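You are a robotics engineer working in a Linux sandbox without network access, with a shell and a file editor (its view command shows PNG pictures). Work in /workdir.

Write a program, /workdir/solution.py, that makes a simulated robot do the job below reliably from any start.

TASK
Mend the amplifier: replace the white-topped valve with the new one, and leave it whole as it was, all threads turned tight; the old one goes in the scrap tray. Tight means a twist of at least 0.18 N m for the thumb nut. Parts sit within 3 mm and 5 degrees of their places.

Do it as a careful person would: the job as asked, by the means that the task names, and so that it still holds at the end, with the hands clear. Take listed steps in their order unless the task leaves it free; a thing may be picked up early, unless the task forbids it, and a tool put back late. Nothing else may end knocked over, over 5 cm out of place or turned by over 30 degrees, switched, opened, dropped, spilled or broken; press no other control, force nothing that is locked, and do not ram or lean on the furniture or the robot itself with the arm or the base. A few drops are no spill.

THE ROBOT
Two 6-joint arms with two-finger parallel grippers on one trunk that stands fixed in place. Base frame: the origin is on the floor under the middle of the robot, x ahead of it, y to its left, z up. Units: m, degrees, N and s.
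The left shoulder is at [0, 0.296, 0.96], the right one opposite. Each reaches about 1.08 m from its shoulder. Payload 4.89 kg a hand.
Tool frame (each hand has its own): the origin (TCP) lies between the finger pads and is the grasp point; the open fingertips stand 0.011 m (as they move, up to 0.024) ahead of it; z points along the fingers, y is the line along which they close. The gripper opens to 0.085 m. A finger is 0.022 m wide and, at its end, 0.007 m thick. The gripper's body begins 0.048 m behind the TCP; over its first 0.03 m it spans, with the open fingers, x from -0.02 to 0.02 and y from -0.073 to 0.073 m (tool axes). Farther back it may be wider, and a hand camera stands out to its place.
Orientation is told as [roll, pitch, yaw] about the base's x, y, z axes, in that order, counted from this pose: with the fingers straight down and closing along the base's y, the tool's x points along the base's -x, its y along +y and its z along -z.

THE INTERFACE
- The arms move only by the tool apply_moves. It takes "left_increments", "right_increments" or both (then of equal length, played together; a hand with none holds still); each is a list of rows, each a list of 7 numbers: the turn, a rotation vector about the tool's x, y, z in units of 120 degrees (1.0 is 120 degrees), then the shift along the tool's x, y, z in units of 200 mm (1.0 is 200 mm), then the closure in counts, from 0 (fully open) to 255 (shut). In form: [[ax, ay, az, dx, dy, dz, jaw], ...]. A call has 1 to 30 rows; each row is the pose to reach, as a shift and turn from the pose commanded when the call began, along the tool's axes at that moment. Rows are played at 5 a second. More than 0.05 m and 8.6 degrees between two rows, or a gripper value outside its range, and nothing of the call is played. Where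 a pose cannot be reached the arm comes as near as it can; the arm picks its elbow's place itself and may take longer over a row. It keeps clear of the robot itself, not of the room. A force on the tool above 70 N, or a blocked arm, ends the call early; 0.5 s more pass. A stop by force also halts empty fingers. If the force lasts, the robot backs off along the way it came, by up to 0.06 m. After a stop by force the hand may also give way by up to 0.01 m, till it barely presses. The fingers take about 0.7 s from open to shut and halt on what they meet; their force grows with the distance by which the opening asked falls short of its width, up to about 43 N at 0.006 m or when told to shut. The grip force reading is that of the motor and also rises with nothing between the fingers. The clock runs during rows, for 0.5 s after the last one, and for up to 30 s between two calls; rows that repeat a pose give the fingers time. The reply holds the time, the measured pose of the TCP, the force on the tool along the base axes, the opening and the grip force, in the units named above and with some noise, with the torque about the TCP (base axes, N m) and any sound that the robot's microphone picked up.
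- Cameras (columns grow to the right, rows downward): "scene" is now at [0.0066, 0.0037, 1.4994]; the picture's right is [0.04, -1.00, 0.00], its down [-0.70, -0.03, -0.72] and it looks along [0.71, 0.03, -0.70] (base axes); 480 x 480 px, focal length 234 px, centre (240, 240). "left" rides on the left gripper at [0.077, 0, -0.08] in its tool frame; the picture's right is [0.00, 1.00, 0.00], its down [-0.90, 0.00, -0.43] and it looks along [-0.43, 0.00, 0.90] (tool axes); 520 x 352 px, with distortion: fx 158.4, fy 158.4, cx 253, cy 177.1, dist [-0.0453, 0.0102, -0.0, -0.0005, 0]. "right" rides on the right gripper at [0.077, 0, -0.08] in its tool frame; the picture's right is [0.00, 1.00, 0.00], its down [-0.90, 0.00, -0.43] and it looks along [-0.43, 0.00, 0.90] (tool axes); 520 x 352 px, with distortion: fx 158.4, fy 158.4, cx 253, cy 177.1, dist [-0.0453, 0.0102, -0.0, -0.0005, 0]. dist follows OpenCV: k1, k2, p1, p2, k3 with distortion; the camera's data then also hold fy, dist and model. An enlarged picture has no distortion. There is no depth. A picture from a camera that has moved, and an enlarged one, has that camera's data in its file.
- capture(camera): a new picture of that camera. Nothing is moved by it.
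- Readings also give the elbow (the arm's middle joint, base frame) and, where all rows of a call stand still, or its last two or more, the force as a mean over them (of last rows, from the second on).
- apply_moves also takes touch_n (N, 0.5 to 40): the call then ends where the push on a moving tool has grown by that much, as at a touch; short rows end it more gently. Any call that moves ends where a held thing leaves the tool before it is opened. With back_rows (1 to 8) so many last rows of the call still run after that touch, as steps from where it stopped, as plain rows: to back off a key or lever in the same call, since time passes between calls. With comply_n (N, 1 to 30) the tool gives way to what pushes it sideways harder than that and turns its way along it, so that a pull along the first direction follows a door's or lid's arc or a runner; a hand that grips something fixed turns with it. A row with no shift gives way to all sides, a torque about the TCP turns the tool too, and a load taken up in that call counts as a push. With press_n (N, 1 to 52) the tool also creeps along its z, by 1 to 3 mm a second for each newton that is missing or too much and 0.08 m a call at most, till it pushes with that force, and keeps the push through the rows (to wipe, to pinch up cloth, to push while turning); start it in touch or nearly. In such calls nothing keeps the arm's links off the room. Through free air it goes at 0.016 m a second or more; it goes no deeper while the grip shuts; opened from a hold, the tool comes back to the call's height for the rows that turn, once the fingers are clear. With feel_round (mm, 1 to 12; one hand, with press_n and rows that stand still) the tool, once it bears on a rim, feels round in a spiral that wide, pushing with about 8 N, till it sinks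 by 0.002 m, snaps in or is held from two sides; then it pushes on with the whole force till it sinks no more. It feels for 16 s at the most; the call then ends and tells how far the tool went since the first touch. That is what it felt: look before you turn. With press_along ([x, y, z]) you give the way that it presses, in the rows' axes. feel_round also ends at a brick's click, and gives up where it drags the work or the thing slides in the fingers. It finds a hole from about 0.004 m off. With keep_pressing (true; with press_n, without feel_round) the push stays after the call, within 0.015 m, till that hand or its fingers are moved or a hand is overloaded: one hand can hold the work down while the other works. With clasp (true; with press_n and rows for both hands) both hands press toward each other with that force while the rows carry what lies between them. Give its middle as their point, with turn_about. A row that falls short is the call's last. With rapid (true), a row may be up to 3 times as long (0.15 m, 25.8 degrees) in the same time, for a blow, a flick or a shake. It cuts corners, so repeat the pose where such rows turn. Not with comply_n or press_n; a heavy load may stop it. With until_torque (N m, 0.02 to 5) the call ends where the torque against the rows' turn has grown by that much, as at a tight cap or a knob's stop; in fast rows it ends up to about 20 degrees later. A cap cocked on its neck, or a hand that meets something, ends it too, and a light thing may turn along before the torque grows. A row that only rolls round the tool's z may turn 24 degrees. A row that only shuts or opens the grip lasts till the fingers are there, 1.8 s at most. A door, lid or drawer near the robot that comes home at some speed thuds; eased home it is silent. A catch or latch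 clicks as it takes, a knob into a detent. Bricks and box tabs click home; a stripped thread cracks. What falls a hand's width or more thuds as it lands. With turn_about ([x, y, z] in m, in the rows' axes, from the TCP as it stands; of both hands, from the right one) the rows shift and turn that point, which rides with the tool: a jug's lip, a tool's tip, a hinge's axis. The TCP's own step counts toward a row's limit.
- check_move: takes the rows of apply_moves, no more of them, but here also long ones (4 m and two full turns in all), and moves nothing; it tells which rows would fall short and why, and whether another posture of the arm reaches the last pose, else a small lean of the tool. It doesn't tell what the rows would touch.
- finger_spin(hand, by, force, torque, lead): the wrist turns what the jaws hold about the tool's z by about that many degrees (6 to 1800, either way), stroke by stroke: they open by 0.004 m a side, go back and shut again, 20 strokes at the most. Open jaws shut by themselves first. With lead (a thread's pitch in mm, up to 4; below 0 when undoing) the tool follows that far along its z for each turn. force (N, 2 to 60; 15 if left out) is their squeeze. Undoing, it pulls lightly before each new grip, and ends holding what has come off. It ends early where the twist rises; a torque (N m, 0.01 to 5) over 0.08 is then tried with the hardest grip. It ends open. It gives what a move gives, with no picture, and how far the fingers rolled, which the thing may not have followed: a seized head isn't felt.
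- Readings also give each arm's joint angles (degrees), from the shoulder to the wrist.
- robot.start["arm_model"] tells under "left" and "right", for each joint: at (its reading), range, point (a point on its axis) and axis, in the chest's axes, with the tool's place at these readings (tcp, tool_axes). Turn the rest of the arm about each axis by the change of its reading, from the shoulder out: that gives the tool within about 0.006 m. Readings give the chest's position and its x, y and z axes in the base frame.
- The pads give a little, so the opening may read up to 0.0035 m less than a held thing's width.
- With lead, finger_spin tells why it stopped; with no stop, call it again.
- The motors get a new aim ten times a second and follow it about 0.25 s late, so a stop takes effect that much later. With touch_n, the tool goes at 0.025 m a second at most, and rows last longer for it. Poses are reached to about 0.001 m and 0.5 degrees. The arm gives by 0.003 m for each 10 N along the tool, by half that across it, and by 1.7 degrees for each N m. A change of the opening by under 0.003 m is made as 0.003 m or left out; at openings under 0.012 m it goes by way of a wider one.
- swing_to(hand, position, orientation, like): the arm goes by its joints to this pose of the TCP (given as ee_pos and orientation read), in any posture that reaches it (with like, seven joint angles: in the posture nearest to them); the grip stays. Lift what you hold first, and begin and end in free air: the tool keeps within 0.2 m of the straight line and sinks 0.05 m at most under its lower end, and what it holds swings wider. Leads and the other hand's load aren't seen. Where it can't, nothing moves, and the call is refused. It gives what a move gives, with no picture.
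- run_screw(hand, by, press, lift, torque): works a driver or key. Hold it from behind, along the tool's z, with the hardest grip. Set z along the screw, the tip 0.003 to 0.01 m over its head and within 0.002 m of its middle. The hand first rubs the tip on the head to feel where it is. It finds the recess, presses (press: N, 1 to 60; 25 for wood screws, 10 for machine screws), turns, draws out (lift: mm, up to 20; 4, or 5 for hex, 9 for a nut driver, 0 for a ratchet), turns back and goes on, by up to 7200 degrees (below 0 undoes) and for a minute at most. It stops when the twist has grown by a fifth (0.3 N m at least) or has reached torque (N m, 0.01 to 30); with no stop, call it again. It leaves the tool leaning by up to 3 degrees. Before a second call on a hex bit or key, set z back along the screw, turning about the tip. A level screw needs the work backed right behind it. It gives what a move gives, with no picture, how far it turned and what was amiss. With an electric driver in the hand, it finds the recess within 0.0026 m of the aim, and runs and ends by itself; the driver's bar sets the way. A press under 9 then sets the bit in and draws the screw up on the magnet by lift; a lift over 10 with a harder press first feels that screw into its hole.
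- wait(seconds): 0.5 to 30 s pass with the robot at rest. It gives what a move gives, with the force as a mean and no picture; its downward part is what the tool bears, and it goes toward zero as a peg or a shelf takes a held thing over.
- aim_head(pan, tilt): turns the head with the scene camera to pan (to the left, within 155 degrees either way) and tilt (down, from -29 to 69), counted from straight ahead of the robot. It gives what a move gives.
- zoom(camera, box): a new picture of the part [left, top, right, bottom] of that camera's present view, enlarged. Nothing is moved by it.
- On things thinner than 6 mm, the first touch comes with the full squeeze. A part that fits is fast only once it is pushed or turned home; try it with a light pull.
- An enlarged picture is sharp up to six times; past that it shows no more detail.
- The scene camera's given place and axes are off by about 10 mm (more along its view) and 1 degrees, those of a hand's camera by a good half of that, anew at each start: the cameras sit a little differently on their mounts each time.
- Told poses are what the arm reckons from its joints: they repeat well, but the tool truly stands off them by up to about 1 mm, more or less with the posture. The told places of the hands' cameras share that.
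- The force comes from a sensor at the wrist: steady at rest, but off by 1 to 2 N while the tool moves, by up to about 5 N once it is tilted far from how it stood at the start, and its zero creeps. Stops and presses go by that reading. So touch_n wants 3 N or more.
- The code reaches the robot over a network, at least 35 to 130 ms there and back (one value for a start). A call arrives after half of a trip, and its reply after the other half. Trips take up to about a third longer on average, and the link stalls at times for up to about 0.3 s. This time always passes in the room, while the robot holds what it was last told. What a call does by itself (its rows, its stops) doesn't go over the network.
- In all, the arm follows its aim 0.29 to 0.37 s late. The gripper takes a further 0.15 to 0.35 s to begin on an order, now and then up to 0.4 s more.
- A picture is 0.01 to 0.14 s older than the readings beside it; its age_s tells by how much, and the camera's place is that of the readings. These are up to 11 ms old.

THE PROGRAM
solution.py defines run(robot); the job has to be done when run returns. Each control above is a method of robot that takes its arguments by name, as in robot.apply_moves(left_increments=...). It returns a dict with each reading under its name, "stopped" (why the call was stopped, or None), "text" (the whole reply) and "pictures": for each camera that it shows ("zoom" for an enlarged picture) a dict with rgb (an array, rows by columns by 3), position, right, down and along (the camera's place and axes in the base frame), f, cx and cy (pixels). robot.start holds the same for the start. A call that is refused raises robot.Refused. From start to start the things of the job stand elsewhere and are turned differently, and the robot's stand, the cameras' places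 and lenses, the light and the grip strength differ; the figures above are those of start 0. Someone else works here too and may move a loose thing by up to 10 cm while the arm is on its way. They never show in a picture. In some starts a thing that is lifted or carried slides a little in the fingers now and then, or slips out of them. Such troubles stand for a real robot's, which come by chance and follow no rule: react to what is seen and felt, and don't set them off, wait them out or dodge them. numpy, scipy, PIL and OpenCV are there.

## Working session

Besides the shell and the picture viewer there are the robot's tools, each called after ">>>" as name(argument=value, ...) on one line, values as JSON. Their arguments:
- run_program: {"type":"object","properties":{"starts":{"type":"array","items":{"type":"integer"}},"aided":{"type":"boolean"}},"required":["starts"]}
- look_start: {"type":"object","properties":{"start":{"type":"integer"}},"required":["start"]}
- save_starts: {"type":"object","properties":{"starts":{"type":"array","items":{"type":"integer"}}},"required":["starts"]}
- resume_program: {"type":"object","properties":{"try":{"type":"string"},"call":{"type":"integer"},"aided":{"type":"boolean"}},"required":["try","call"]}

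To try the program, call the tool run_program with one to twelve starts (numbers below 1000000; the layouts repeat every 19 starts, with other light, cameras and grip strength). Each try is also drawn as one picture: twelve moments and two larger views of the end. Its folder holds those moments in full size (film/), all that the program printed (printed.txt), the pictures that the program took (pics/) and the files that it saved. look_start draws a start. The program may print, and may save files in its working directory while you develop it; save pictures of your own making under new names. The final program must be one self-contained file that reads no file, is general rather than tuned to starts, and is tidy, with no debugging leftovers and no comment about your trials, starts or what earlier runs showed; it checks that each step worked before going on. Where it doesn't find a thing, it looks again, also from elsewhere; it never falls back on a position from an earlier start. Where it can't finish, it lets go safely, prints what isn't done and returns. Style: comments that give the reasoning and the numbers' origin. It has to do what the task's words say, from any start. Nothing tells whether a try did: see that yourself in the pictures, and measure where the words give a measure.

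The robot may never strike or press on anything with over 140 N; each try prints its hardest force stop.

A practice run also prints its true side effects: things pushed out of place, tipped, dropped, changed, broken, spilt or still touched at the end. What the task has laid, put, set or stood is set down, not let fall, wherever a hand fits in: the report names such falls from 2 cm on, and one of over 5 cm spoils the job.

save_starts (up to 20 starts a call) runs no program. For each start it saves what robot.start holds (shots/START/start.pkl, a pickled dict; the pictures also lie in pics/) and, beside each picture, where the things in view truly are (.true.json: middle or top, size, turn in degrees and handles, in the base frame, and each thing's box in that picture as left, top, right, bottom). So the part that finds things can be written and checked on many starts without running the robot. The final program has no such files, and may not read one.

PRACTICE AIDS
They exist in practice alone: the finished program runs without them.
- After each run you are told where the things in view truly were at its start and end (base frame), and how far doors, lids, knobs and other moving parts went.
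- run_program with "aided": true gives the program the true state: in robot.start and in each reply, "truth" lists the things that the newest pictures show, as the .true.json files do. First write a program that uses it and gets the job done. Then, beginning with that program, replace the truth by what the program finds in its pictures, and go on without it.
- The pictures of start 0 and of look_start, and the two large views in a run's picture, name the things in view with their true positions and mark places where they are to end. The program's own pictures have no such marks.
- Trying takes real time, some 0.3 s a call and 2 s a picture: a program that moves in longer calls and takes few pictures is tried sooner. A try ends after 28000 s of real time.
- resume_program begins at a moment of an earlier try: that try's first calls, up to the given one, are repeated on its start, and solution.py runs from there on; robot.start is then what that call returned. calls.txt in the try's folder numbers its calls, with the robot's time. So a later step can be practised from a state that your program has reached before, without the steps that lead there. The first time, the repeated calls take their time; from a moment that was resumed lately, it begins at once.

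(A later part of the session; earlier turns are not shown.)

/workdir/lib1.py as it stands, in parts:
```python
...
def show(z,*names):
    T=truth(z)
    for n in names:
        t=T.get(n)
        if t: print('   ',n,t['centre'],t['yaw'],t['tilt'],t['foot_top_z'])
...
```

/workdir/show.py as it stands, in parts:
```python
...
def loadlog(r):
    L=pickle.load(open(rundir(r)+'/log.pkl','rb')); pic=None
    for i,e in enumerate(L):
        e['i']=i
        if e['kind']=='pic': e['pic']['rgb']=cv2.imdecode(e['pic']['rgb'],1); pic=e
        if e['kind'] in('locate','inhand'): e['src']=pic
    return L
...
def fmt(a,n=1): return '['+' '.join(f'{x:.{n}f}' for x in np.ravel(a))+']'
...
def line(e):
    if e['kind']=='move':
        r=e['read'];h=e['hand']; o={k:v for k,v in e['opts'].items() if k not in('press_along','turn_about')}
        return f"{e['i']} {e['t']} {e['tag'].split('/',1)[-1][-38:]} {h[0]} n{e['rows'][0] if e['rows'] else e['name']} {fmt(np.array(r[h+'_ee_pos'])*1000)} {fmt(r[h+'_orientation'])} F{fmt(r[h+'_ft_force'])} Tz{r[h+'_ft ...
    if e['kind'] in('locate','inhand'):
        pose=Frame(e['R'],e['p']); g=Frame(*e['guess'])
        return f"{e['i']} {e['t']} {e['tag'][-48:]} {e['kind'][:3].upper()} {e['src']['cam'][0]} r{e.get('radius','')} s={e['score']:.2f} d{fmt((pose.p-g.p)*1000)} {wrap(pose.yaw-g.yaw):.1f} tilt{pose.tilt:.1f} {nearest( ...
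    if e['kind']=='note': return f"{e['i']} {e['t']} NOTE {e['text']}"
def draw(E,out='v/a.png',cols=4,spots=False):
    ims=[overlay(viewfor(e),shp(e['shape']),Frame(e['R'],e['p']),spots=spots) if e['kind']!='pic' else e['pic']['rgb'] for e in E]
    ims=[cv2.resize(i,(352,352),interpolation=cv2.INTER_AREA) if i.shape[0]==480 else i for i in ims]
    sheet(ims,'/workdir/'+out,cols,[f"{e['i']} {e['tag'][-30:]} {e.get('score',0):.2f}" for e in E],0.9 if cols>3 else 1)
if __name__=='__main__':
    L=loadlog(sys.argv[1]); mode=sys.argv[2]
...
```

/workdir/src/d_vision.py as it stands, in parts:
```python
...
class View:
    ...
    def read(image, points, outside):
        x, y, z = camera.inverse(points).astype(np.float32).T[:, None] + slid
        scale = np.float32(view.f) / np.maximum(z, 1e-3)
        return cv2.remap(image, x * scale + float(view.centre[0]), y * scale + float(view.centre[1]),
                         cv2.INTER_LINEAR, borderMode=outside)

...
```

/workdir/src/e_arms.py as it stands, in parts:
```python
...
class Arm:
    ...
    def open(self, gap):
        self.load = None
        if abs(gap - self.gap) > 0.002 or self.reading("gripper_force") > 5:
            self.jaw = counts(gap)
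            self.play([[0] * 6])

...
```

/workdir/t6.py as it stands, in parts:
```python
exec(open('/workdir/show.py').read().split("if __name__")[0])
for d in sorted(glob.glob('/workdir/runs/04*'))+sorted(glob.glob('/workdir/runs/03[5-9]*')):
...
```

>>> run_program(starts=[119,120,121,122,123,124,125,137,156,126,127,128])

```text
start 119: the program ran to its end; ended at 456 s after 223 calls; force stops 0; side effects: none; picture: runs/049_start119/film.png
truly, at the start (base frame, m): guitar amplifier middle [0.651, -0.058, 0.926], turned -77.0 degrees; valve cage middle [0.63, -0.063, 0.948], turned -77.0 degrees; brown output valve middle [0.64, -0.105, 0.934], turned -77.0 degrees; new valve middle [0.601, 0.135, 0.904], turned -114.0 degrees; thumb nut middle [0.63, -0.063, 0.998], turned -77.0 degrees; white-topped valve middle [0.62, -0.021, 0.937], turned -77.0 degrees; scrap top [0.623, 0.297, 0.854], turned -71.0 degrees; valve holder middle [0.601, 0.135, 0.861], turned -114.0 degrees
truly, at the end (base frame, m): guitar amplifier middle [0.65, -0.058, 0.926], turned -77.0 degrees; valve cage middle [0.63, -0.063, 0.948], turned -77.0 degrees; brown output valve middle [0.64, -0.105, 0.934], turned -77.0 degrees; new valve middle [0.62, -0.021, 0.937], turned -77.0 degrees; thumb nut middle [0.63, -0.063, 0.998], turned -102.0 degrees; white-topped valve middle [0.623, 0.297, 0.87], turned 108.0 degrees; scrap top [0.623, 0.297, 0.854], turned -71.0 degrees; scrap tray middle [0.623, 0.297, 0.865], turned -71.0 degrees
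truly, parts that move: a string tuning key turns from -3600 (shut) to 1080 (open) degrees: 0 at the start, 0 to 0 on the way, 0 at the end; d string tuning key turns from -3600 (shut) to 1080 (open) degrees: 0 at the start, 0 to 0 on the way, 0 at the end; tuner power key slides from 0 (shut) to 2 (open) mm: -0 at the start, -0 to -0 on the way, -0 at the end; low e string tuning key turns from -3600 (shut) to 1080 (open) degrees: 0 at the start, 0 to 0 on the way, 0 at the end
The amplifier is mended.
time 456.4

start 120: the program ran to its end; ended at 608 s after 311 calls; force stops 0; side effects: none; picture: runs/049_start120/film.png
truly, at the start (base frame, m): guitar amplifier middle [0.758, -0.148, 0.926], turned -78.0 degrees; valve cage middle [0.738, -0.153, 0.948], turned -78.0 degrees; brown output valve middle [0.747, -0.195, 0.934], turned -78.0 degrees; new valve middle [0.771, 0.058, 0.904], turned -97.0 degrees; thumb nut middle [0.738, -0.153, 0.998], turned -78.0 degrees; white-topped valve middle [0.729, -0.111, 0.937], turned -78.0 degrees; scrap top [0.761, 0.17, 0.854], turned -101.0 degrees
truly, at the end (base frame, m): guitar amplifier middle [0.758, -0.148, 0.926], turned -78.0 degrees; valve cage middle [0.738, -0.152, 0.948], turned -78.0 degrees; brown output valve middle [0.747, -0.195, 0.934], turned -78.0 degrees; new valve middle [0.729, -0.111, 0.937], turned -78.0 degrees; thumb nut middle [0.738, -0.153, 0.998], turned -60.0 degrees; white-topped valve middle [0.754, 0.173, 0.87], turned 68.0 degrees; scrap top [0.76, 0.17, 0.854], turned -101.0 degrees
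truly, parts that move: a string tuning key turns from -3600 (shut) to 1080 (open) degrees: 0 at the start, 0 to 0 on the way, 0 at the end; d string tuning key turns from -3600 (shut) to 1080 (open) degrees: 0 at the start, 0 to 0 on the way, 0 at the end; tuner power key slides from 0 (shut) to 2 (open) mm: -0 at the start, -0 to -0 on the way, -0 at the end; low e string tuning key turns from -3600 (shut) to 1080 (open) degrees: 0 at the start, 0 to 0 on the way, 0 at the end
170.1 take_off_cage/park_cage/carry_cage ['stopped in row 23 (right hand): the held thing left the tool; the commanded']
409.6 put_nut_back/start_nut/carry_nut/carry ['heard: thud', 'stopped in row 7 (right hand): the held thing left the tool; the commanded ']
451.6 put_nut_back/park_nut/carry_nut/carry ['stopped in row 4 (right hand): the held thing left the tool; the commanded ']
The amplifier is mended.
time 607.8

start 121: the program ran to its end; ended at 434 s after 219 calls; force stops 0; side effects: none; picture: runs/049_start121/film.png
truly, at the start (base frame, m): guitar amplifier middle [0.731, -0.193, 0.926], turned -120.0 degrees; valve cage middle [0.713, -0.182, 0.948], turned -120.0 degrees; brown output valve middle [0.692, -0.22, 0.934], turned -120.0 degrees; new valve middle [0.801, 0.091, 0.904], turned -100.0 degrees; thumb nut middle [0.713, -0.182, 0.998], turned -120.0 degrees; white-topped valve middle [0.735, -0.145, 0.937], turned -120.0 degrees; scrap top [0.762, 0.239, 0.854], turned -63.0 degrees
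truly, at the end (base frame, m): guitar amplifier middle [0.731, -0.193, 0.926], turned -120.0 degrees; valve cage middle [0.713, -0.183, 0.948], turned -120.0 degrees; brown output valve middle [0.692, -0.22, 0.934], turned -120.0 degrees; new valve middle [0.734, -0.145, 0.937], turned -120.0 degrees; thumb nut middle [0.713, -0.182, 0.998], turned -117.0 degrees; white-topped valve middle [0.767, 0.235, 0.87], turned 117.0 degrees; scrap top [0.762, 0.239, 0.854], turned -63.0 degrees
truly, parts that move: a string tuning key turns from -3600 (shut) to 1080 (open) degrees: 0 at the start, 0 to 0 on the way, 0 at the end; d string tuning key turns from -3600 (shut) to 1080 (open) degrees: 0 at the start, 0 to 0 on the way, 0 at the end; tuner power key slides from 0 (shut) to 2 (open) mm: -0 at the start, -0 to -0 on the way, -0 at the end; low e string tuning key turns from -3600 (shut) to 1080 (open) degrees: 0 at the start, 0 to 0 on the way, 0 at the end
The amplifier is mended.
time 434.4

start 122: the program ran to its end; ended at 313 s after 183 calls; force stops 0; side effects: none; picture: runs/049_start122/film.png
truly, at the start (base frame, m): guitar amplifier middle [0.691, -0.035, 0.926], turned -102.0 degrees; valve cage middle [0.67, -0.03, 0.948], turned -102.0 degrees; brown output valve middle [0.661, -0.072, 0.934], turned -102.0 degrees; new valve middle [0.692, 0.156, 0.904], turned -81.0 degrees; thumb nut middle [0.67, -0.03, 0.998], turned -102.0 degrees; white-topped valve middle [0.679, 0.012, 0.937], turned -102.0 degrees; scrap top [0.78, 0.294, 0.854], turned -96.0 degrees; valve holder middle [0.692, 0.156, 0.861], turned -81.0 degrees; scrap tray middle [0.78, 0.294, 0.865], turned -96.0 degrees
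truly, at the end (base frame, m): guitar amplifier middle [0.691, -0.035, 0.926], turned -102.0 degrees; valve cage middle [0.774, -0.318, 0.893], turned -87.0 degrees; brown output valve middle [0.661, -0.072, 0.934], turned -102.0 degrees; new valve middle [0.679, 0.012, 0.949], turned -102.0 degrees; thumb nut middle [0.665, -0.253, 0.857], turned 101.0 degrees; white-topped valve middle [0.783, 0.308, 0.87], turned 71.0 degrees; scrap top [0.78, 0.297, 0.854], turned -97.0 degrees
truly, parts that move: d string tuning key turns from -3600 (shut) to 1080 (open) degrees: 0 at the start, 0 to 0 on the way, 0 at the end; a string tuning key turns from -3600 (shut) to 1080 (open) degrees: 0 at the start, 0 to 0 on the way, 0 at the end; tuner power key slides from 0 (shut) to 2 (open) mm: -0 at the start, -0 to -0 on the way, -0 at the end; low e string tuning key turns from -3600 (shut) to 1080 (open) degrees: 0 at the start, 0 to 0 on the way, 0 at the end
GAVE UP Trouble('the new valve does not go into the socket') ['run:1884', 'g:1985', 'fit_new_valve:1854']
Stopped, because the new valve does not go into the socket. Not done: fit the new valve; put the cage back; put the nut back and tighten it.
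time 313.2

start 123: the program ran to its end; ended at 492 s after 238 calls; force stops 0; side effects: none; picture: runs/049_start123/film.png
truly, at the start (base frame, m): guitar amplifier middle [0.696, -0.061, 0.926], turned -73.0 degrees; valve cage middle [0.676, -0.067, 0.948], turned -73.0 degrees; brown output valve middle [0.689, -0.108, 0.934], turned -73.0 degrees; new valve middle [0.632, 0.154, 0.904], turned -106.0 degrees; thumb nut middle [0.676, -0.067, 0.998], turned -73.0 degrees; white-topped valve middle [0.664, -0.026, 0.937], turned -73.0 degrees; scrap top [0.728, 0.298, 0.854], turned -109.0 degrees
truly, at the end (base frame, m): guitar amplifier middle [0.696, -0.061, 0.926], turned -73.0 degrees; valve cage middle [0.676, -0.068, 0.948], turned -73.0 degrees; brown output valve middle [0.689, -0.108, 0.934], turned -73.0 degrees; new valve middle [0.663, -0.026, 0.937], turned -73.0 degrees; thumb nut middle [0.676, -0.067, 0.998], turned -157.0 degrees; white-topped valve middle [0.729, 0.298, 0.87], turned 71.0 degrees; scrap top [0.728, 0.298, 0.854], turned -109.0 degrees
truly, parts that move: a string tuning key turns from -3600 (shut) to 1080 (open) degrees: 0 at the start, 0 to 0 on the way, 0 at the end; tuner power key slides from 0 (shut) to 2 (open) mm: -0 at the start, -0 to -0 on the way, -0 at the end; low e string tuning key turns from -3600 (shut) to 1080 (open) degrees: 0 at the start, 0 to 0 on the way, 0 at the end; d string tuning key turns from -3600 (shut) to 1080 (open) degrees: 0 at the start, 0 to 0 on the way, 0 at the end
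The amplifier is mended.
time 492.3

start 124: the program ran to its end; ended at 436 s after 220 calls; force stops 0; side effects: none; picture: runs/049_start124/film.png
truly, at the start (base frame, m): guitar amplifier middle [0.661, -0.138, 0.926], turned -99.0 degrees; valve cage middle [0.64, -0.134, 0.948], turned -99.0 degrees; brown output valve middle [0.633, -0.177, 0.934], turned -99.0 degrees; new valve middle [0.608, 0.08, 0.904], turned -100.0 degrees; thumb nut middle [0.64, -0.134, 0.998], turned -99.0 degrees; white-topped valve middle [0.647, -0.092, 0.937], turned -99.0 degrees; scrap top [0.671, 0.234, 0.854], turned -96.0 degrees; valve holder middle [0.608, 0.08, 0.861], turned -100.0 degrees; scrap tray middle [0.671, 0.234, 0.865], turned -96.0 degrees
truly, at the end (base frame, m): guitar amplifier middle [0.661, -0.138, 0.926], turned -99.0 degrees; valve cage middle [0.64, -0.135, 0.948], turned -99.0 degrees; brown output valve middle [0.633, -0.177, 0.934], turned -99.0 degrees; new valve middle [0.647, -0.092, 0.937], turned -99.0 degrees; thumb nut middle [0.64, -0.134, 0.998], turned -170.0 degrees; white-topped valve middle [0.677, 0.242, 0.87], turned 73.0 degrees; scrap top [0.67, 0.236, 0.854], turned -97.0 degrees
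truly, parts that move: tuner power key slides from 0 (shut) to 2 (open) mm: -0 at the start, -0 to -0 on the way, -0 at the end; a string tuning key turns from -3600 (shut) to 1080 (open) degrees: 0 at the start, 0 to 0 on the way, 0 at the end; d string tuning key turns from -3600 (shut) to 1080 (open) degrees: 0 at the start, 0 to 0 on the way, 0 at the end
The amplifier is mended.
time 436.3

start 125: the program ran to its end; ended at 444 s after 222 calls; force stops 0; side effects: none; picture: runs/049_start125/film.png
truly, at the start (base frame, m): guitar amplifier middle [0.736, -0.122, 0.926], turned -99.0 degrees; valve cage middle [0.715, -0.118, 0.948], turned -99.0 degrees; brown output valve middle [0.708, -0.161, 0.934], turned -99.0 degrees; new valve middle [0.828, 0.114, 0.904], turned -64.0 degrees; thumb nut middle [0.715, -0.118, 0.998], turned -99.0 degrees; white-topped valve middle [0.722, -0.076, 0.937], turned -99.0 degrees; scrap top [0.821, 0.272, 0.854], turned -57.0 degrees
truly, at the end (base frame, m): guitar amplifier middle [0.736, -0.122, 0.926], turned -99.0 degrees; valve cage middle [0.716, -0.118, 0.948], turned -99.0 degrees; brown output valve middle [0.708, -0.161, 0.934], turned -99.0 degrees; new valve middle [0.722, -0.076, 0.937], turned -99.0 degrees; thumb nut middle [0.715, -0.118, 0.998], turned -115.0 degrees; white-topped valve middle [0.826, 0.283, 0.87], turned 122.0 degrees; scrap top [0.821, 0.272, 0.854], turned -57.0 degrees
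truly, parts that move: tuner power key slides from 0 (shut) to 2 (open) mm: -0 at the start, -0 to -0 on the way, -0 at the end; low e string tuning key turns from -3600 (shut) to 1080 (open) degrees: 0 at the start, 0 to 0 on the way, 0 at the end; d string tuning key turns from -3600 (shut) to 1080 (open) degrees: 0 at the start, 0 to 0 on the way, 0 at the end; a string tuning key turns from -3600 (shut) to 1080 (open) degrees: 0 at the start, 0 to 0 on the way, 0 at the end
The amplifier is mended.
time 444.1

start 137: the program ran to its end; ended at 408 s after 215 calls; force stops 0; side effects: none; picture: runs/049_start137/film.png
truly, at the start (base frame, m): guitar amplifier middle [0.65, 0.373, 0.926], turned -49.0 degrees; valve cage middle [0.634, 0.359, 0.948], turned -49.0 degrees; brown output valve middle [0.663, 0.327, 0.934], turned -49.0 degrees; new valve middle [0.497, 0.485, 0.904], turned -47.0 degrees; thumb nut middle [0.634, 0.359, 0.998], turned -49.0 degrees; white-topped valve middle [0.606, 0.392, 0.937], turned -49.0 degrees; scrap top [0.283, 0.646, 0.854], turned -35.0 degrees
truly, at the end (base frame, m): guitar amplifier middle [0.65, 0.373, 0.926], turned -49.0 degrees; valve cage middle [0.635, 0.36, 0.948], turned -49.0 degrees; brown output valve middle [0.663, 0.327, 0.934], turned -49.0 degrees; new valve middle [0.606, 0.391, 0.937], turned -49.0 degrees; thumb nut middle [0.634, 0.359, 0.998], turned -175.0 degrees; white-topped valve middle [0.277, 0.647, 0.87], turned -36.0 degrees; scrap top [0.283, 0.646, 0.854], turned -35.0 degrees; valve holder middle [0.497, 0.485, 0.861], turned -47.0 degrees
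truly, parts that move: a string tuning key turns from -3600 (shut) to 1080 (open) degrees: 0 at the start, 0 to 0 on the way, 0 at the end; tuner power key slides from 0 (shut) to 2 (open) mm: -0 at the start, -0 to -0 on the way, -0 at the end; d string tuning key turns from -3600 (shut) to 1080 (open) degrees: 0 at the start, 0 to 0 on the way, 0 at the end; low e string tuning key turns from -3600 (shut) to 1080 (open) degrees: 0 at the start, 0 to 0 on the way, 0 at the end
The amplifier is mended.
time 407.8

start 156: the program ran to its end; ended at 404 s after 208 calls; force stops 0; side effects: none; picture: runs/049_start156/film.png
truly, at the start (base frame, m): guitar amplifier middle [0.65, 0.373, 0.926], turned -49.0 degrees; valve cage middle [0.634, 0.359, 0.948], turned -49.0 degrees; brown output valve middle [0.663, 0.327, 0.934], turned -49.0 degrees; new valve middle [0.497, 0.485, 0.904], turned -47.0 degrees; thumb nut middle [0.634, 0.359, 0.998], turned -49.0 degrees; white-topped valve middle [0.606, 0.392, 0.937], turned -49.0 degrees; scrap top [0.283, 0.646, 0.854], turned -35.0 degrees; valve holder middle [0.497, 0.485, 0.861], turned -47.0 degrees
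truly, at the end (base frame, m): guitar amplifier middle [0.65, 0.373, 0.926], turned -49.0 degrees; valve cage middle [0.634, 0.359, 0.948], turned -49.0 degrees; brown output valve middle [0.663, 0.327, 0.934], turned -49.0 degrees; new valve middle [0.606, 0.392, 0.937], turned -49.0 degrees; thumb nut middle [0.634, 0.359, 0.998], turned -90.0 degrees; white-topped valve middle [0.286, 0.645, 0.87], turned -36.0 degrees; scrap top [0.283, 0.646, 0.854], turned -35.0 degrees; valve holder middle [0.497, 0.485, 0.861], turned -47.0 degrees
truly, parts that move: a string tuning key turns from -3600 (shut) to 1080 (open) degrees: 0 at the start, 0 to 0 on the way, 0 at the end; tuner power key slides from 0 (shut) to 2 (open) mm: -0 at the start, -0 to -0 on the way, -0 at the end; d string tuning key turns from -3600 (shut) to 1080 (open) degrees: 0 at the start, 0 to 0 on the way, 0 at the end; low e string tuning key turns from -3600 (shut) to 1080 (open) degrees: 0 at the start, 0 to 0 on the way, 0 at the end
The amplifier is mended.
time 403.9

start 126: the program ran to its end; ended at 437 s after 223 calls; force stops 0; side effects: none; picture: runs/049_start126/film.png
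truly, at the start (base frame, m): guitar amplifier middle [0.45, -0.125, 0.926], turned -89.0 degrees; valve cage middle [0.429, -0.125, 0.948], turned -89.0 degrees; brown output valve middle [0.43, -0.168, 0.934], turned -89.0 degrees; new valve middle [0.493, 0.102, 0.904], turned -116.0 degrees; thumb nut middle [0.429, -0.125, 0.998], turned -89.0 degrees; white-topped valve middle [0.428, -0.082, 0.937], turned -89.0 degrees; scrap top [0.5, 0.325, 0.854], turned -98.0 degrees; valve holder middle [0.493, 0.102, 0.861], turned -116.0 degrees; scrap tray middle [0.5, 0.325, 0.865], turned -98.0 degrees; guitar pick middle [0.659, -0.225, 0.857], turned -70.0 degrees; tuner power key middle [0.686, -0.165, 0.875], slid to -0.0 (shut 0.0, open 0.002); guitar pick middle [0.69, -0.256, 0.857], turned -30.0 degrees; offcut dish middle [0.705, 0.07, 0.871], turned -90.0 degrees; fret wire box middle [0.74, 0.28, 0.863], turned -93.0 degrees; d string tuning key middle [0.769, 0.169, 0.872], turned to 0.0 degrees (shut -3600.0, open 1080.0); a string tuning key middle [0.769, 0.129, 0.872], turned to 0.0 degrees (shut -3600.0, open 1080.0)
truly, at the end (base frame, m): guitar amplifier middle [0.45, -0.125, 0.926], turned -89.0 degrees; valve cage middle [0.429, -0.124, 0.948], turned -89.0 degrees; brown output valve middle [0.43, -0.168, 0.934], turned -89.0 degrees; new valve middle [0.428, -0.082, 0.937], turned -89.0 degrees; thumb nut middle [0.429, -0.125, 0.998], turned -162.0 degrees; white-topped valve middle [0.503, 0.328, 0.87], turned -99.0 degrees; scrap top [0.5, 0.325, 0.854], turned -98.0 degrees; scrap tray middle [0.5, 0.325, 0.865], turned -98.0 degrees
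truly, parts that move: tuner power key slides from 0 (shut) to 2 (open) mm: -0 at the start, -0 to -0 on the way, -0 at the end; d string tuning key turns from -3600 (shut) to 1080 (open) degrees: 0 at the start, 0 to 0 on the way, 0 at the end; a string tuning key turns from -3600 (shut) to 1080 (open) degrees: 0 at the start, 0 to 0 on the way, 0 at the end; low e string tuning key turns from -3600 (shut) to 1080 (open) degrees: 0 at the start, 0 to 0 on the way, 0 at the end
The amplifier is mended.
time 436.6

start 127: the program ran to its end; ended at 443 s after 220 calls; force stops 0; side effects: none; picture: runs/049_start127/film.png
truly, at the start (base frame, m): guitar amplifier middle [0.551, -0.242, 0.926], turned -93.0 degrees; valve cage middle [0.53, -0.241, 0.948], turned -93.0 degrees; brown output valve middle [0.527, -0.284, 0.934], turned -93.0 degrees; new valve middle [0.601, 0.086, 0.904], turned -115.0 degrees; thumb nut middle [0.53, -0.241, 0.998], turned -93.0 degrees; white-topped valve middle [0.532, -0.198, 0.937], turned -93.0 degrees; scrap top [0.584, 0.251, 0.854], turned -76.0 degrees
truly, at the end (base frame, m): guitar amplifier middle [0.551, -0.242, 0.926], turned -93.0 degrees; valve cage middle [0.529, -0.241, 0.948], turned -93.0 degrees; brown output valve middle [0.527, -0.284, 0.934], turned -93.0 degrees; new valve middle [0.532, -0.198, 0.937], turned -93.0 degrees; thumb nut middle [0.53, -0.241, 0.998], turned -118.0 degrees; white-topped valve middle [0.58, 0.25, 0.87], turned 105.0 degrees; scrap top [0.584, 0.251, 0.854], turned -76.0 degrees; scrap tray middle [0.584, 0.251, 0.865], turned -76.0 degrees
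truly, parts that move: tuner power key slides from 0 (shut) to 2 (open) mm: -0 at the start, -0 to -0 on the way, -0 at the end; low e string tuning key turns from -3600 (shut) to 1080 (open) degrees: 0 at the start, 0 to 0 on the way, 0 at the end; a string tuning key turns from -3600 (shut) to 1080 (open) degrees: 0 at the start, 0 to 0 on the way, 0 at the end; d string tuning key turns from -3600 (shut) to 1080 (open) degrees: 0 at the start, 0 to 0 on the way, 0 at the end
The amplifier is mended.
time 442.6

start 128: the program ran to its end; ended at 444 s after 225 calls; force stops 0; side effects: none; picture: runs/049_start128/film.png
truly, at the start (base frame, m): guitar amplifier middle [0.67, -0.139, 0.926], turned -105.0 degrees; valve cage middle [0.65, -0.134, 0.948], turned -105.0 degrees; brown output valve middle [0.639, -0.175, 0.934], turned -105.0 degrees; new valve middle [0.7, 0.148, 0.904], turned -67.0 degrees; thumb nut middle [0.65, -0.134, 0.998], turned -105.0 degrees; white-topped valve middle [0.661, -0.092, 0.937], turned -105.0 degrees; scrap top [0.702, 0.31, 0.854], turned -107.0 degrees
truly, at the end (base frame, m): guitar amplifier middle [0.67, -0.139, 0.926], turned -105.0 degrees; valve cage middle [0.651, -0.134, 0.948], turned -105.0 degrees; brown output valve middle [0.639, -0.175, 0.934], turned -105.0 degrees; new valve middle [0.661, -0.092, 0.937], turned -105.0 degrees; thumb nut middle [0.65, -0.134, 0.998], turned -146.0 degrees; white-topped valve middle [0.703, 0.311, 0.87], turned 73.0 degrees; scrap top [0.702, 0.31, 0.854], turned -107.0 degrees
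truly, parts that move: tuner power key slides from 0 (shut) to 2 (open) mm: -0 at the start, -0 to -0 on the way, -0 at the end; low e string tuning key turns from -3600 (shut) to 1080 (open) degrees: 0 at the start, 0 to 0 on the way, 0 at the end; a string tuning key turns from -3600 (shut) to 1080 (open) degrees: 0 at the start, 0 to 0 on the way, 0 at the end; d string tuning key turns from -3600 (shut) to 1080 (open) degrees: 0 at the start, 0 to 0 on the way, 0 at the end
The amplifier is mended.
time 444.2
```

```bash
cd /workdir && python3 - <<'E'
exec(open('/workdir/show.py').read().split("if __name__")[0])
L=loadlog('049_start122')
for e in L:
    if e['kind']!='pic' and 'fit_new_valve' in e.get('tag',''):
        s=line(e)
        if e['kind']=='move':
            r=e['read']; s=s.split('Tz')[0]+' T'+fmt(r['left_ft_torque'],2)+s.split('Tz')[1][5:]
        print(s.replace('fit_new_valve','')[:170])
E=[e for e in L if e['kind']=='inhand' and 'fit_new' in e['tag']][:8]
draw(E,cols=4)
E
```

```text
151 228.1 pick l n1 [757.9 308.6 976.8] [-0.3 52.0 163.3] F[-1.1 1.0 0.2]  T[-0.11 0.02 -0.11] g49.9/0   
152 234.8 pick/approach/travel l n30 [672.4 191.4 1059.8] [0.0 -18.9 24.9] F[-0.7 1.0 -0.6]  T[-0.15 -0.09 -0.04] g49.9/0   
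153 237.1 pick/approach/travel l n8 [653.4 164.5 981.0] [0.0 -35.2 -5.5] F[-1.1 0.5 0.8]  T[-0.09 -0.01 -0.03] g49.9/0   
155 237.1 /pick/watch/see LOC l r0.015 s=0.70 d[-0.9 -4.0 -2.1] -1.4 tilt0.0 
156 238.3 pick l n1 [658.4 160.9 970.4] [0.1 -35.0 -7.0] F[-1.8 0.2 0.6]  T[-0.05 -0.10 0.00]49.9/0   
157 241.0 pick l n10 [686.6 157.0 928.9] [0.0 -35.0 -6.9] F[-1.5 1.1 0.5]  T[-0.14 -0.09 -0.07] g49.9/0 {'touch_n': 5}  
159 241.0 /pick/see LOC l r0.008 s=0.69 d[0.3 -0.1 0.1] 0.2 tilt0.0 
160 242.1 pick l n1 [686.8 156.8 929.8] [0.0 -35.0 -6.9] F[-1.5 1.1 0.5]  T[-0.14 -0.08 -0.07] g49.9/0   
161 244.2 pick l n1 [687.4 156.9 929.9] [0.0 -35.0 -6.9] F[-1.6 1.1 0.2]  T[-0.16 -0.12 -0.08] g29.3/43   
162 246.1  l n6 [686.5 157.3 954.3] [0.0 -35.0 -6.9] F[-1.2 0.2 -0.3]  T[-0.05 -0.07 -0.04] g29.3/43   
163 249.5  l n13 [676.0 14.1 999.4] [0.1 -35.0 -26.6] F[-1.6 0.6 1.2]  T[-0.01 -0.03 0.03]g29.3/43   
165 249.5  INH l r s=0.78 d[0.7 0.8 -0.8] 0.9 tilt1.6 
167 249.5 /see LOC l r0.008 s=0.64 d[0.0 0.1 0.2] -0.0 tilt0.0 
168 251.3  l n3 [673.9 15.5 985.8] [-0.6 -36.6 -27.5] F[-1.9 1.0 1.3]  T[-0.05 -0.03 0.00]29.3/43   
169 252.2  l n1 [672.7 15.1 985.6] [-0.1 -36.3 -27.9] F[-1.7 0.6 0.6]  T[-0.03 -0.07 0.01]g29.3/43   
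171 252.2  INH l r s=0.77 d[-0.9 0.2 0.4] -0.3 tilt0.1 
173 252.2 /see LOC l r0.008 s=0.66 d[0.1 -0.4 -0.3] -0.0 tilt0.0 
174 253.8  l n2 [674.4 14.2 980.2] [-0.1 -36.3 -27.4] F[-0.7 0.6 1.7]  T[0.00 0.11 -0.02] g29.3/43   
175 255.3  l n11 [674.2 14.2 977.3] [-0.2 -36.1 -27.3] F[-3.6 1.5 2.3]  T[-0.07 0.07 -0.01] g29.3/43 {'touch_n': 3.5} STOP 
176 258.8  l n14 [673.5 14.6 976.5] [0.0 -37.1 -27.2] F[-5.8 2.2 23.6]  T[-0.13 0.13 0.09]g29.3/42 {'press_n': 24}  
177 259.7  l n1 [674.0 14.5 976.6] [-0.1 -36.8 -27.1] F[-4.1 1.4 11.2]  T[-0.11 0.17 0.12]g29.3/43   
179 259.7  INH l r s=0.77 d[-0.1 -0.1 -2.2] -2.0 tilt0.9 
180 261.6  l n5 [675.6 14.4 985.7] [0.1 -35.9 -25.7] F[-1.1 0.4 0.0]  T[-0.05 -0.06 0.01]g29.3/42   
181 262.7  l n2 [674.7 13.4 991.3] [0.2 -35.9 -25.7] F[-0.9 0.6 -0.5]  T[-0.09 -0.05 -0.03] g29.3/43   
183 262.7  INH l r s=0.78 d[0.2 0.2 -0.8] 0.3 tilt1.4 
185 262.7 /see LOC l r0.008 s=0.66 d[-0.0 0.3 -0.1] 0.0 tilt0.0 
186 264.0  l n1 [672.7 15.4 987.6] [-0.6 -37.3 -25.3] F[-0.6 0.0 0.1]  T[0.03 0.03 0.02]g29.3/43   
187 264.9  l n1 [672.6 14.7 987.5] [-0.1 -37.0 -25.6] F[-0.4 0.9 0.5]  T[-0.07 0.07 -0.06] g29.3/43   
189 264.9  INH l r s=0.78 d[-0.1 -0.3 -0.1] -0.1 tilt0.4 
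191 264.9 /see LOC l r0.008 s=0.66 d[0.0 -0.3 -0.0] 0.0 tilt0.0 
192 266.4  l n1 [673.8 15.4 983.4] [0.2 -37.5 -25.8] F[-2.0 0.6 1.0]  T[-0.02 -0.06 0.04]g29.3/43   
193 267.3  l n1 [673.1 14.4 983.4] [-0.5 -37.3 -25.3] F[-0.8 0.8 0.8]  T[-0.03 0.05 -0.04] g29.3/43   
194 269.0  l n11 [673.3 15.0 977.0] [-0.3 -37.4 -25.4] F[-0.2 1.3 1.9]  T[-0.03 0.06 -0.03] g29.3/43 {'touch_n': 3.5} STOP 
195 272.5  l n14 [672.3 15.4 970.0] [-0.3 -38.2 -25.2] F[-1.9 1.5 23.6]  T[0.00 0.04 0.14]g29.3/43 {'press_n': 24}  
196 273.4  l n1 [672.7 15.3 970.0] [-0.3 -37.9 -25.2] F[-0.3 0.3 9.9]  T[-0.02 -0.10 0.14]g29.3/43   
198 273.4  INH l r s=0.70 d[-0.6 0.5 0.8] -0.6 tilt1.0 
199 276.0  l n8 [674.6 13.9 986.2] [-0.6 -36.5 -25.0] F[-1.4 2.0 0.3]  T[-0.19 -0.05 -0.10]g29.3/43   
200 277.1  l n2 [674.6 14.6 991.2] [-0.5 -36.8 -24.5] F[-0.5 0.7 0.7]  T[-0.04 0.08 -0.06] g29.3/42   
202 277.1  INH l r s=0.77 d[0.4 -0.2 -0.2] 0.7 tilt0.5 
204 277.1 /see LOC l r0.008 s=0.66 d[-0.1 0.1 0.1] -0.0 tilt0.0 
205 278.4  l n1 [673.4 14.7 987.4] [-0.2 -37.4 -25.7] F[-0.6 1.4 0.9]  T[-0.12 0.11 -0.10]g29.3/42   
207 278.4  INH l r s=0.78 d[0.1 0.1 -0.6] -0.0 tilt0.2 
209 278.4 /see LOC l r0.008 s=0.66 d[0.1 0.1 -0.0] 0.1 tilt0.0 
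210 279.8  l n1 [672.3 14.7 983.1] [-0.2 -37.4 -25.7] F[-1.7 1.0 1.4]  T[-0.04 0.00 -0.03] g29.3/43   
211 281.6  l n11 [672.7 14.6 977.0] [-0.1 -37.7 -25.8] F[-0.5 0.9 1.5]  T[-0.08 -0.08 -0.04] g29.3/43 {'touch_n': 3.5} STOP 
212 285.1  l n14 [672.3 15.0 970.3] [0.2 -38.2 -25.5] F[-2.7 1.8 24.3]  T[-0.09 -0.06 0.09]g29.3/42 {'press_n': 24}  
213 286.0  l n1 [672.6 14.8 970.3] [0.2 -37.9 -25.5] F[-1.1 0.8 12.6]  T[-0.12 -0.12 0.07]g29.3/42   
215 286.0  INH l r s=0.70 d[-0.8 0.0 0.6] -0.7 tilt1.0 
216 288.6  l n8 [673.6 14.4 985.9] [-0.5 -36.3 -25.0] F[-1.1 0.4 -0.7]  T[-0.06 -0.08 0.00]29.3/42   
217 289.6  l n2 [674.8 15.2 991.4] [-0.5 -37.2 -24.5] F[-0.7 1.3 0.0]  T[-0.13 0.01 -0.09] g29.3/43   
219 289.6  INH l r s=0.77 d[0.9 -0.3 -0.5] 0.9 tilt0.4 
221 289.6 /see LOC l r0.008 s=0.66 d[0.2 -0.1 0.1] -0.0 tilt0.0 
222 291.0  l n1 [672.8 15.2 988.3] [-0.3 -37.7 -25.6] F[-1.0 1.3 0.7]  T[-0.11 0.03 -0.06] g29.3/43   
224 291.0  INH l r s=0.78 d[-0.5 0.5 -0.2] -0.1 tilt0.1 
226 291.0 /see LOC l r0.008 s=0.66 d[-0.1 0.1 -0.3] -0.0 tilt0.0 
227 292.6  l n2 [673.2 14.3 982.7] [-0.3 -37.7 -25.6] F[-0.8 1.0 1.3]  T[-0.05 0.10 -0.04] g29.3/42   
228 294.3  l n11 [672.9 15.0 976.9] [-0.2 -37.6 -25.6] F[-2.0 1.5 2.0]  T[-0.04 -0.08 0.03]g29.3/43 {'touch_n': 3.5} STOP 
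229 297.8  l n14 [672.7 15.2 969.8] [-0.2 -38.2 -25.4] F[-4.1 2.0 23.0]  T[0.01 0.21 0.11]g29.3/43 {'press_n': 24}  
230 298.7  l n1 [673.1 15.0 969.9] [-0.3 -37.9 -25.4] F[-2.6 1.0 10.7]  T[-0.04 0.10 0.12]g29.3/43   
232 298.7  INH l r s=0.70 d[-0.7 0.0 1.0] -0.7 tilt0.7 
233 301.3  l n8 [674.8 14.3 986.4] [-0.3 -36.7 -25.3] F[-1.3 1.2 0.2]  T[-0.12 -0.05 -0.05] g29.3/43   
234 302.4  l n2 [675.0 14.5 990.4] [0.0 -37.2 -24.9] F[-1.1 1.0 1.1]  T[-0.07 0.03 -0.04] g29.3/43   
```

View /workdir/v/a.png

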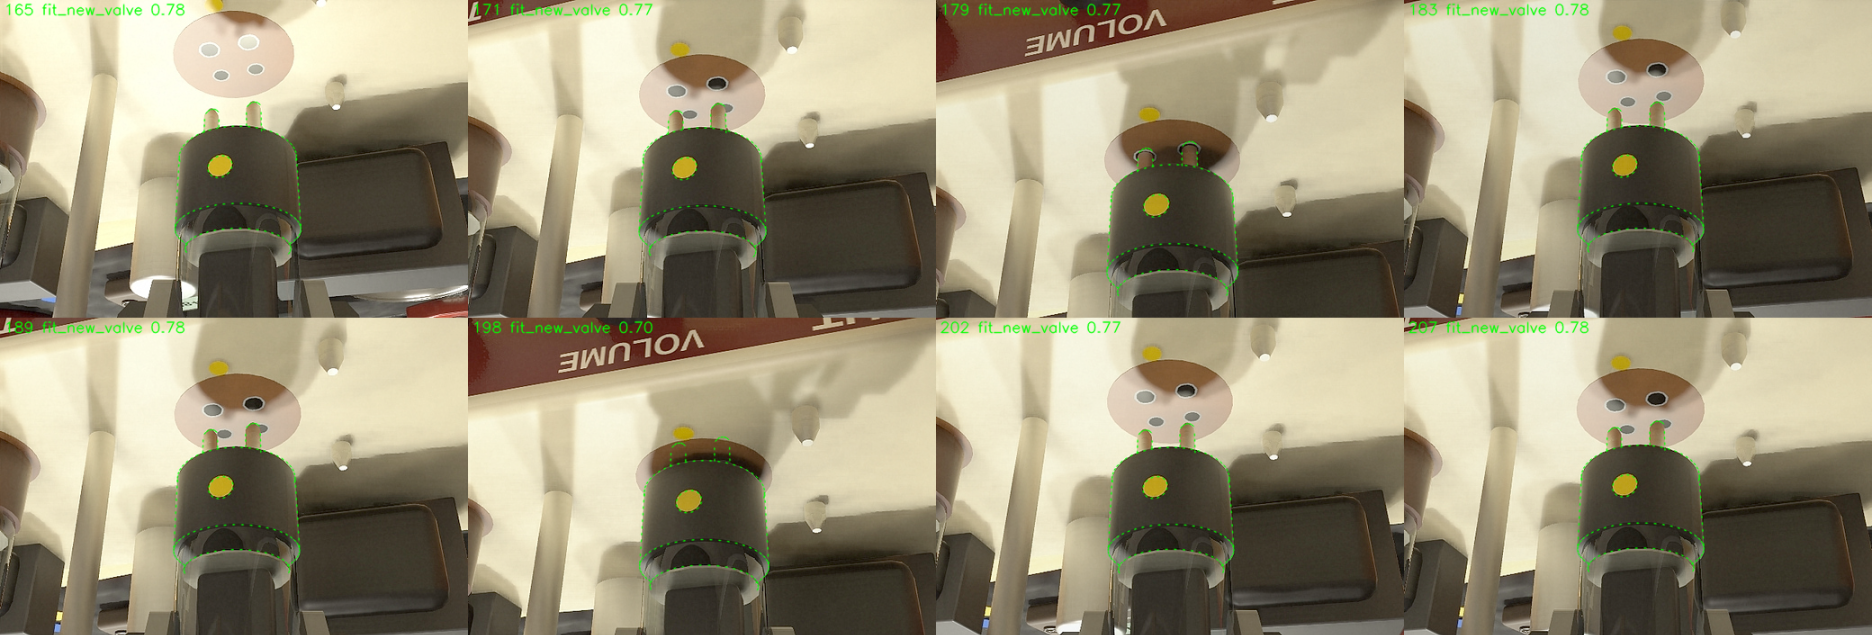

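```bash
cd /workdir && ls && ls tries 2>/dev/null | tail -20 && grep -n "def fit_new_valve" -A140 src/f_job.py
```

```text
aided1.py
build.py
dev.py
dump.py
ed.py
ex1.py
ex2.py
ex3.py
ex4.py
ex5.py
ex6.py
ex7.py
ex8.py
ex9.py
exa.py
exb.py
inj.py
lib0.py
lib1.py
mock.py
mont.py
off.py
ortho.py
p1.py
pics
reach.py
runs
shots
show.py
solution.py
src
start0
summ.py
t1.py
t10.py
t11.py
t12.py
t13.py
t14.py
t15.py
t16.py
t17.py
t18.py
t2.py
t3.py
t4.py
t5.py
t6.py
t7.py
t8.py
t9.py
v
921:    def fit_new_valve(self):
922-        arm, shape, foot = self.valve_hand, valve_shape(), HOLDER_TOP - PIN_LENGTH
923-        held = self.pick(arm, "new valve", lambda pose: self.valve_grip(pose, foot))
924-        held = held @ Frame(np.eye(3), foot * UP)
925-        self.places["holder"] = Place(holder_shape(), self.places.pop("new valve").pose)
926-        arm.lift(0.025, step=0.005)
927-        way = [self.on_amplifier(-0.01, 0.17 * self.side, CHASSIS_TOP + 0.022), self.seat(PIN_LENGTH + 0.022)]
928-        arm.go(at_height(arm.tool, (way[0] @ held.inverse).p[2]), *(pose @ held.inverse for pose in way), step=0.02)
929-        for attempt in range(4):
930-            for lift in (PIN_LENGTH + 0.008, PIN_LENGTH + 0.003):
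931-                held = self.in_hand(arm, shape, held, arm.look((arm.tool @ held)((0, 0, 0.02)), 0.04)) or held
932-                self.see(arm, "amplifier", screens=[(shape, arm.tool @ held)])
933-                tool = self.seat(lift) @ held.inverse
934-                arm.go(tool, step=0.005)
935-                arm.settle(tool)
936-            arm.feel_down(0.02)
937-            arm.press_down(24, rows=14)
938-            held = self.in_hand(arm, shape, held, arm.look(self.seat(0.02).p, 0.04)) or held
939-            if (arm.tool @ held).p[2] - self.seat().p[2] < 0.002:
940-                break
941-            arm.go(self.seat(PIN_LENGTH + 0.012) @ held.inverse, step=0.003)
942-        else:
943-            raise Trouble("the new valve does not go into the socket")
944-        arm.open(0.044)
945-        arm.go(drawn_back(arm.tool, 0.07), step=0.015)
946-        self.valves.append(self.side)
947-        self.update_amplifier()
948-        self.see(arm, "amplifier")
949-        self.rest(arm)
950-
951-    # ---- giving up
952-
953-    def let_go(self, arm):
954-        """Lower whatever the hand still holds until something bears it, and take the hand away."""
955-        with suppress(Trouble, Slipped):
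956-            if arm.load and arm.tool.R[2, 2] > -0.75:       # leaning far, its wrist might touch first, unfelt
957-                arm.go(hand_at(arm.tool.p + 0.1 * UP, orientation_of(arm.tool)[2]), step=0.02)
958-            if arm.load and not arm.lift(self.bench + 0.03 - arm.tool.p[2], step=0.005, touch_n=3.5):
959-                arm.feel_down(0.03)
960-        with suppress(Trouble):
961-            if arm.reading("gripper_force") > 5:
962-                arm.release()
963-            arm.go(drawn_back(arm.tool, 0.05), step=0.015)
964-        with suppress(Trouble):
965-            self.rest(arm)
966-
967-
968-def run(robot):
969-    job = Job(robot)
970-    steps = job.steps()
971-    for k, (_, step) in enumerate(steps):
972-        try:
973-            step()
974-        except Exception as trouble:        # whatever went wrong, nothing may be left hanging in a hand
975-            for arm in (job.rig.left, job.rig.right):
976-                job.let_go(arm)
977-            print(f"Stopped, because {trouble}. Not done: {'; '.join(name for name, _ in steps[k:])}.")
978-            return
979-    print("The amplifier is mended.")
```

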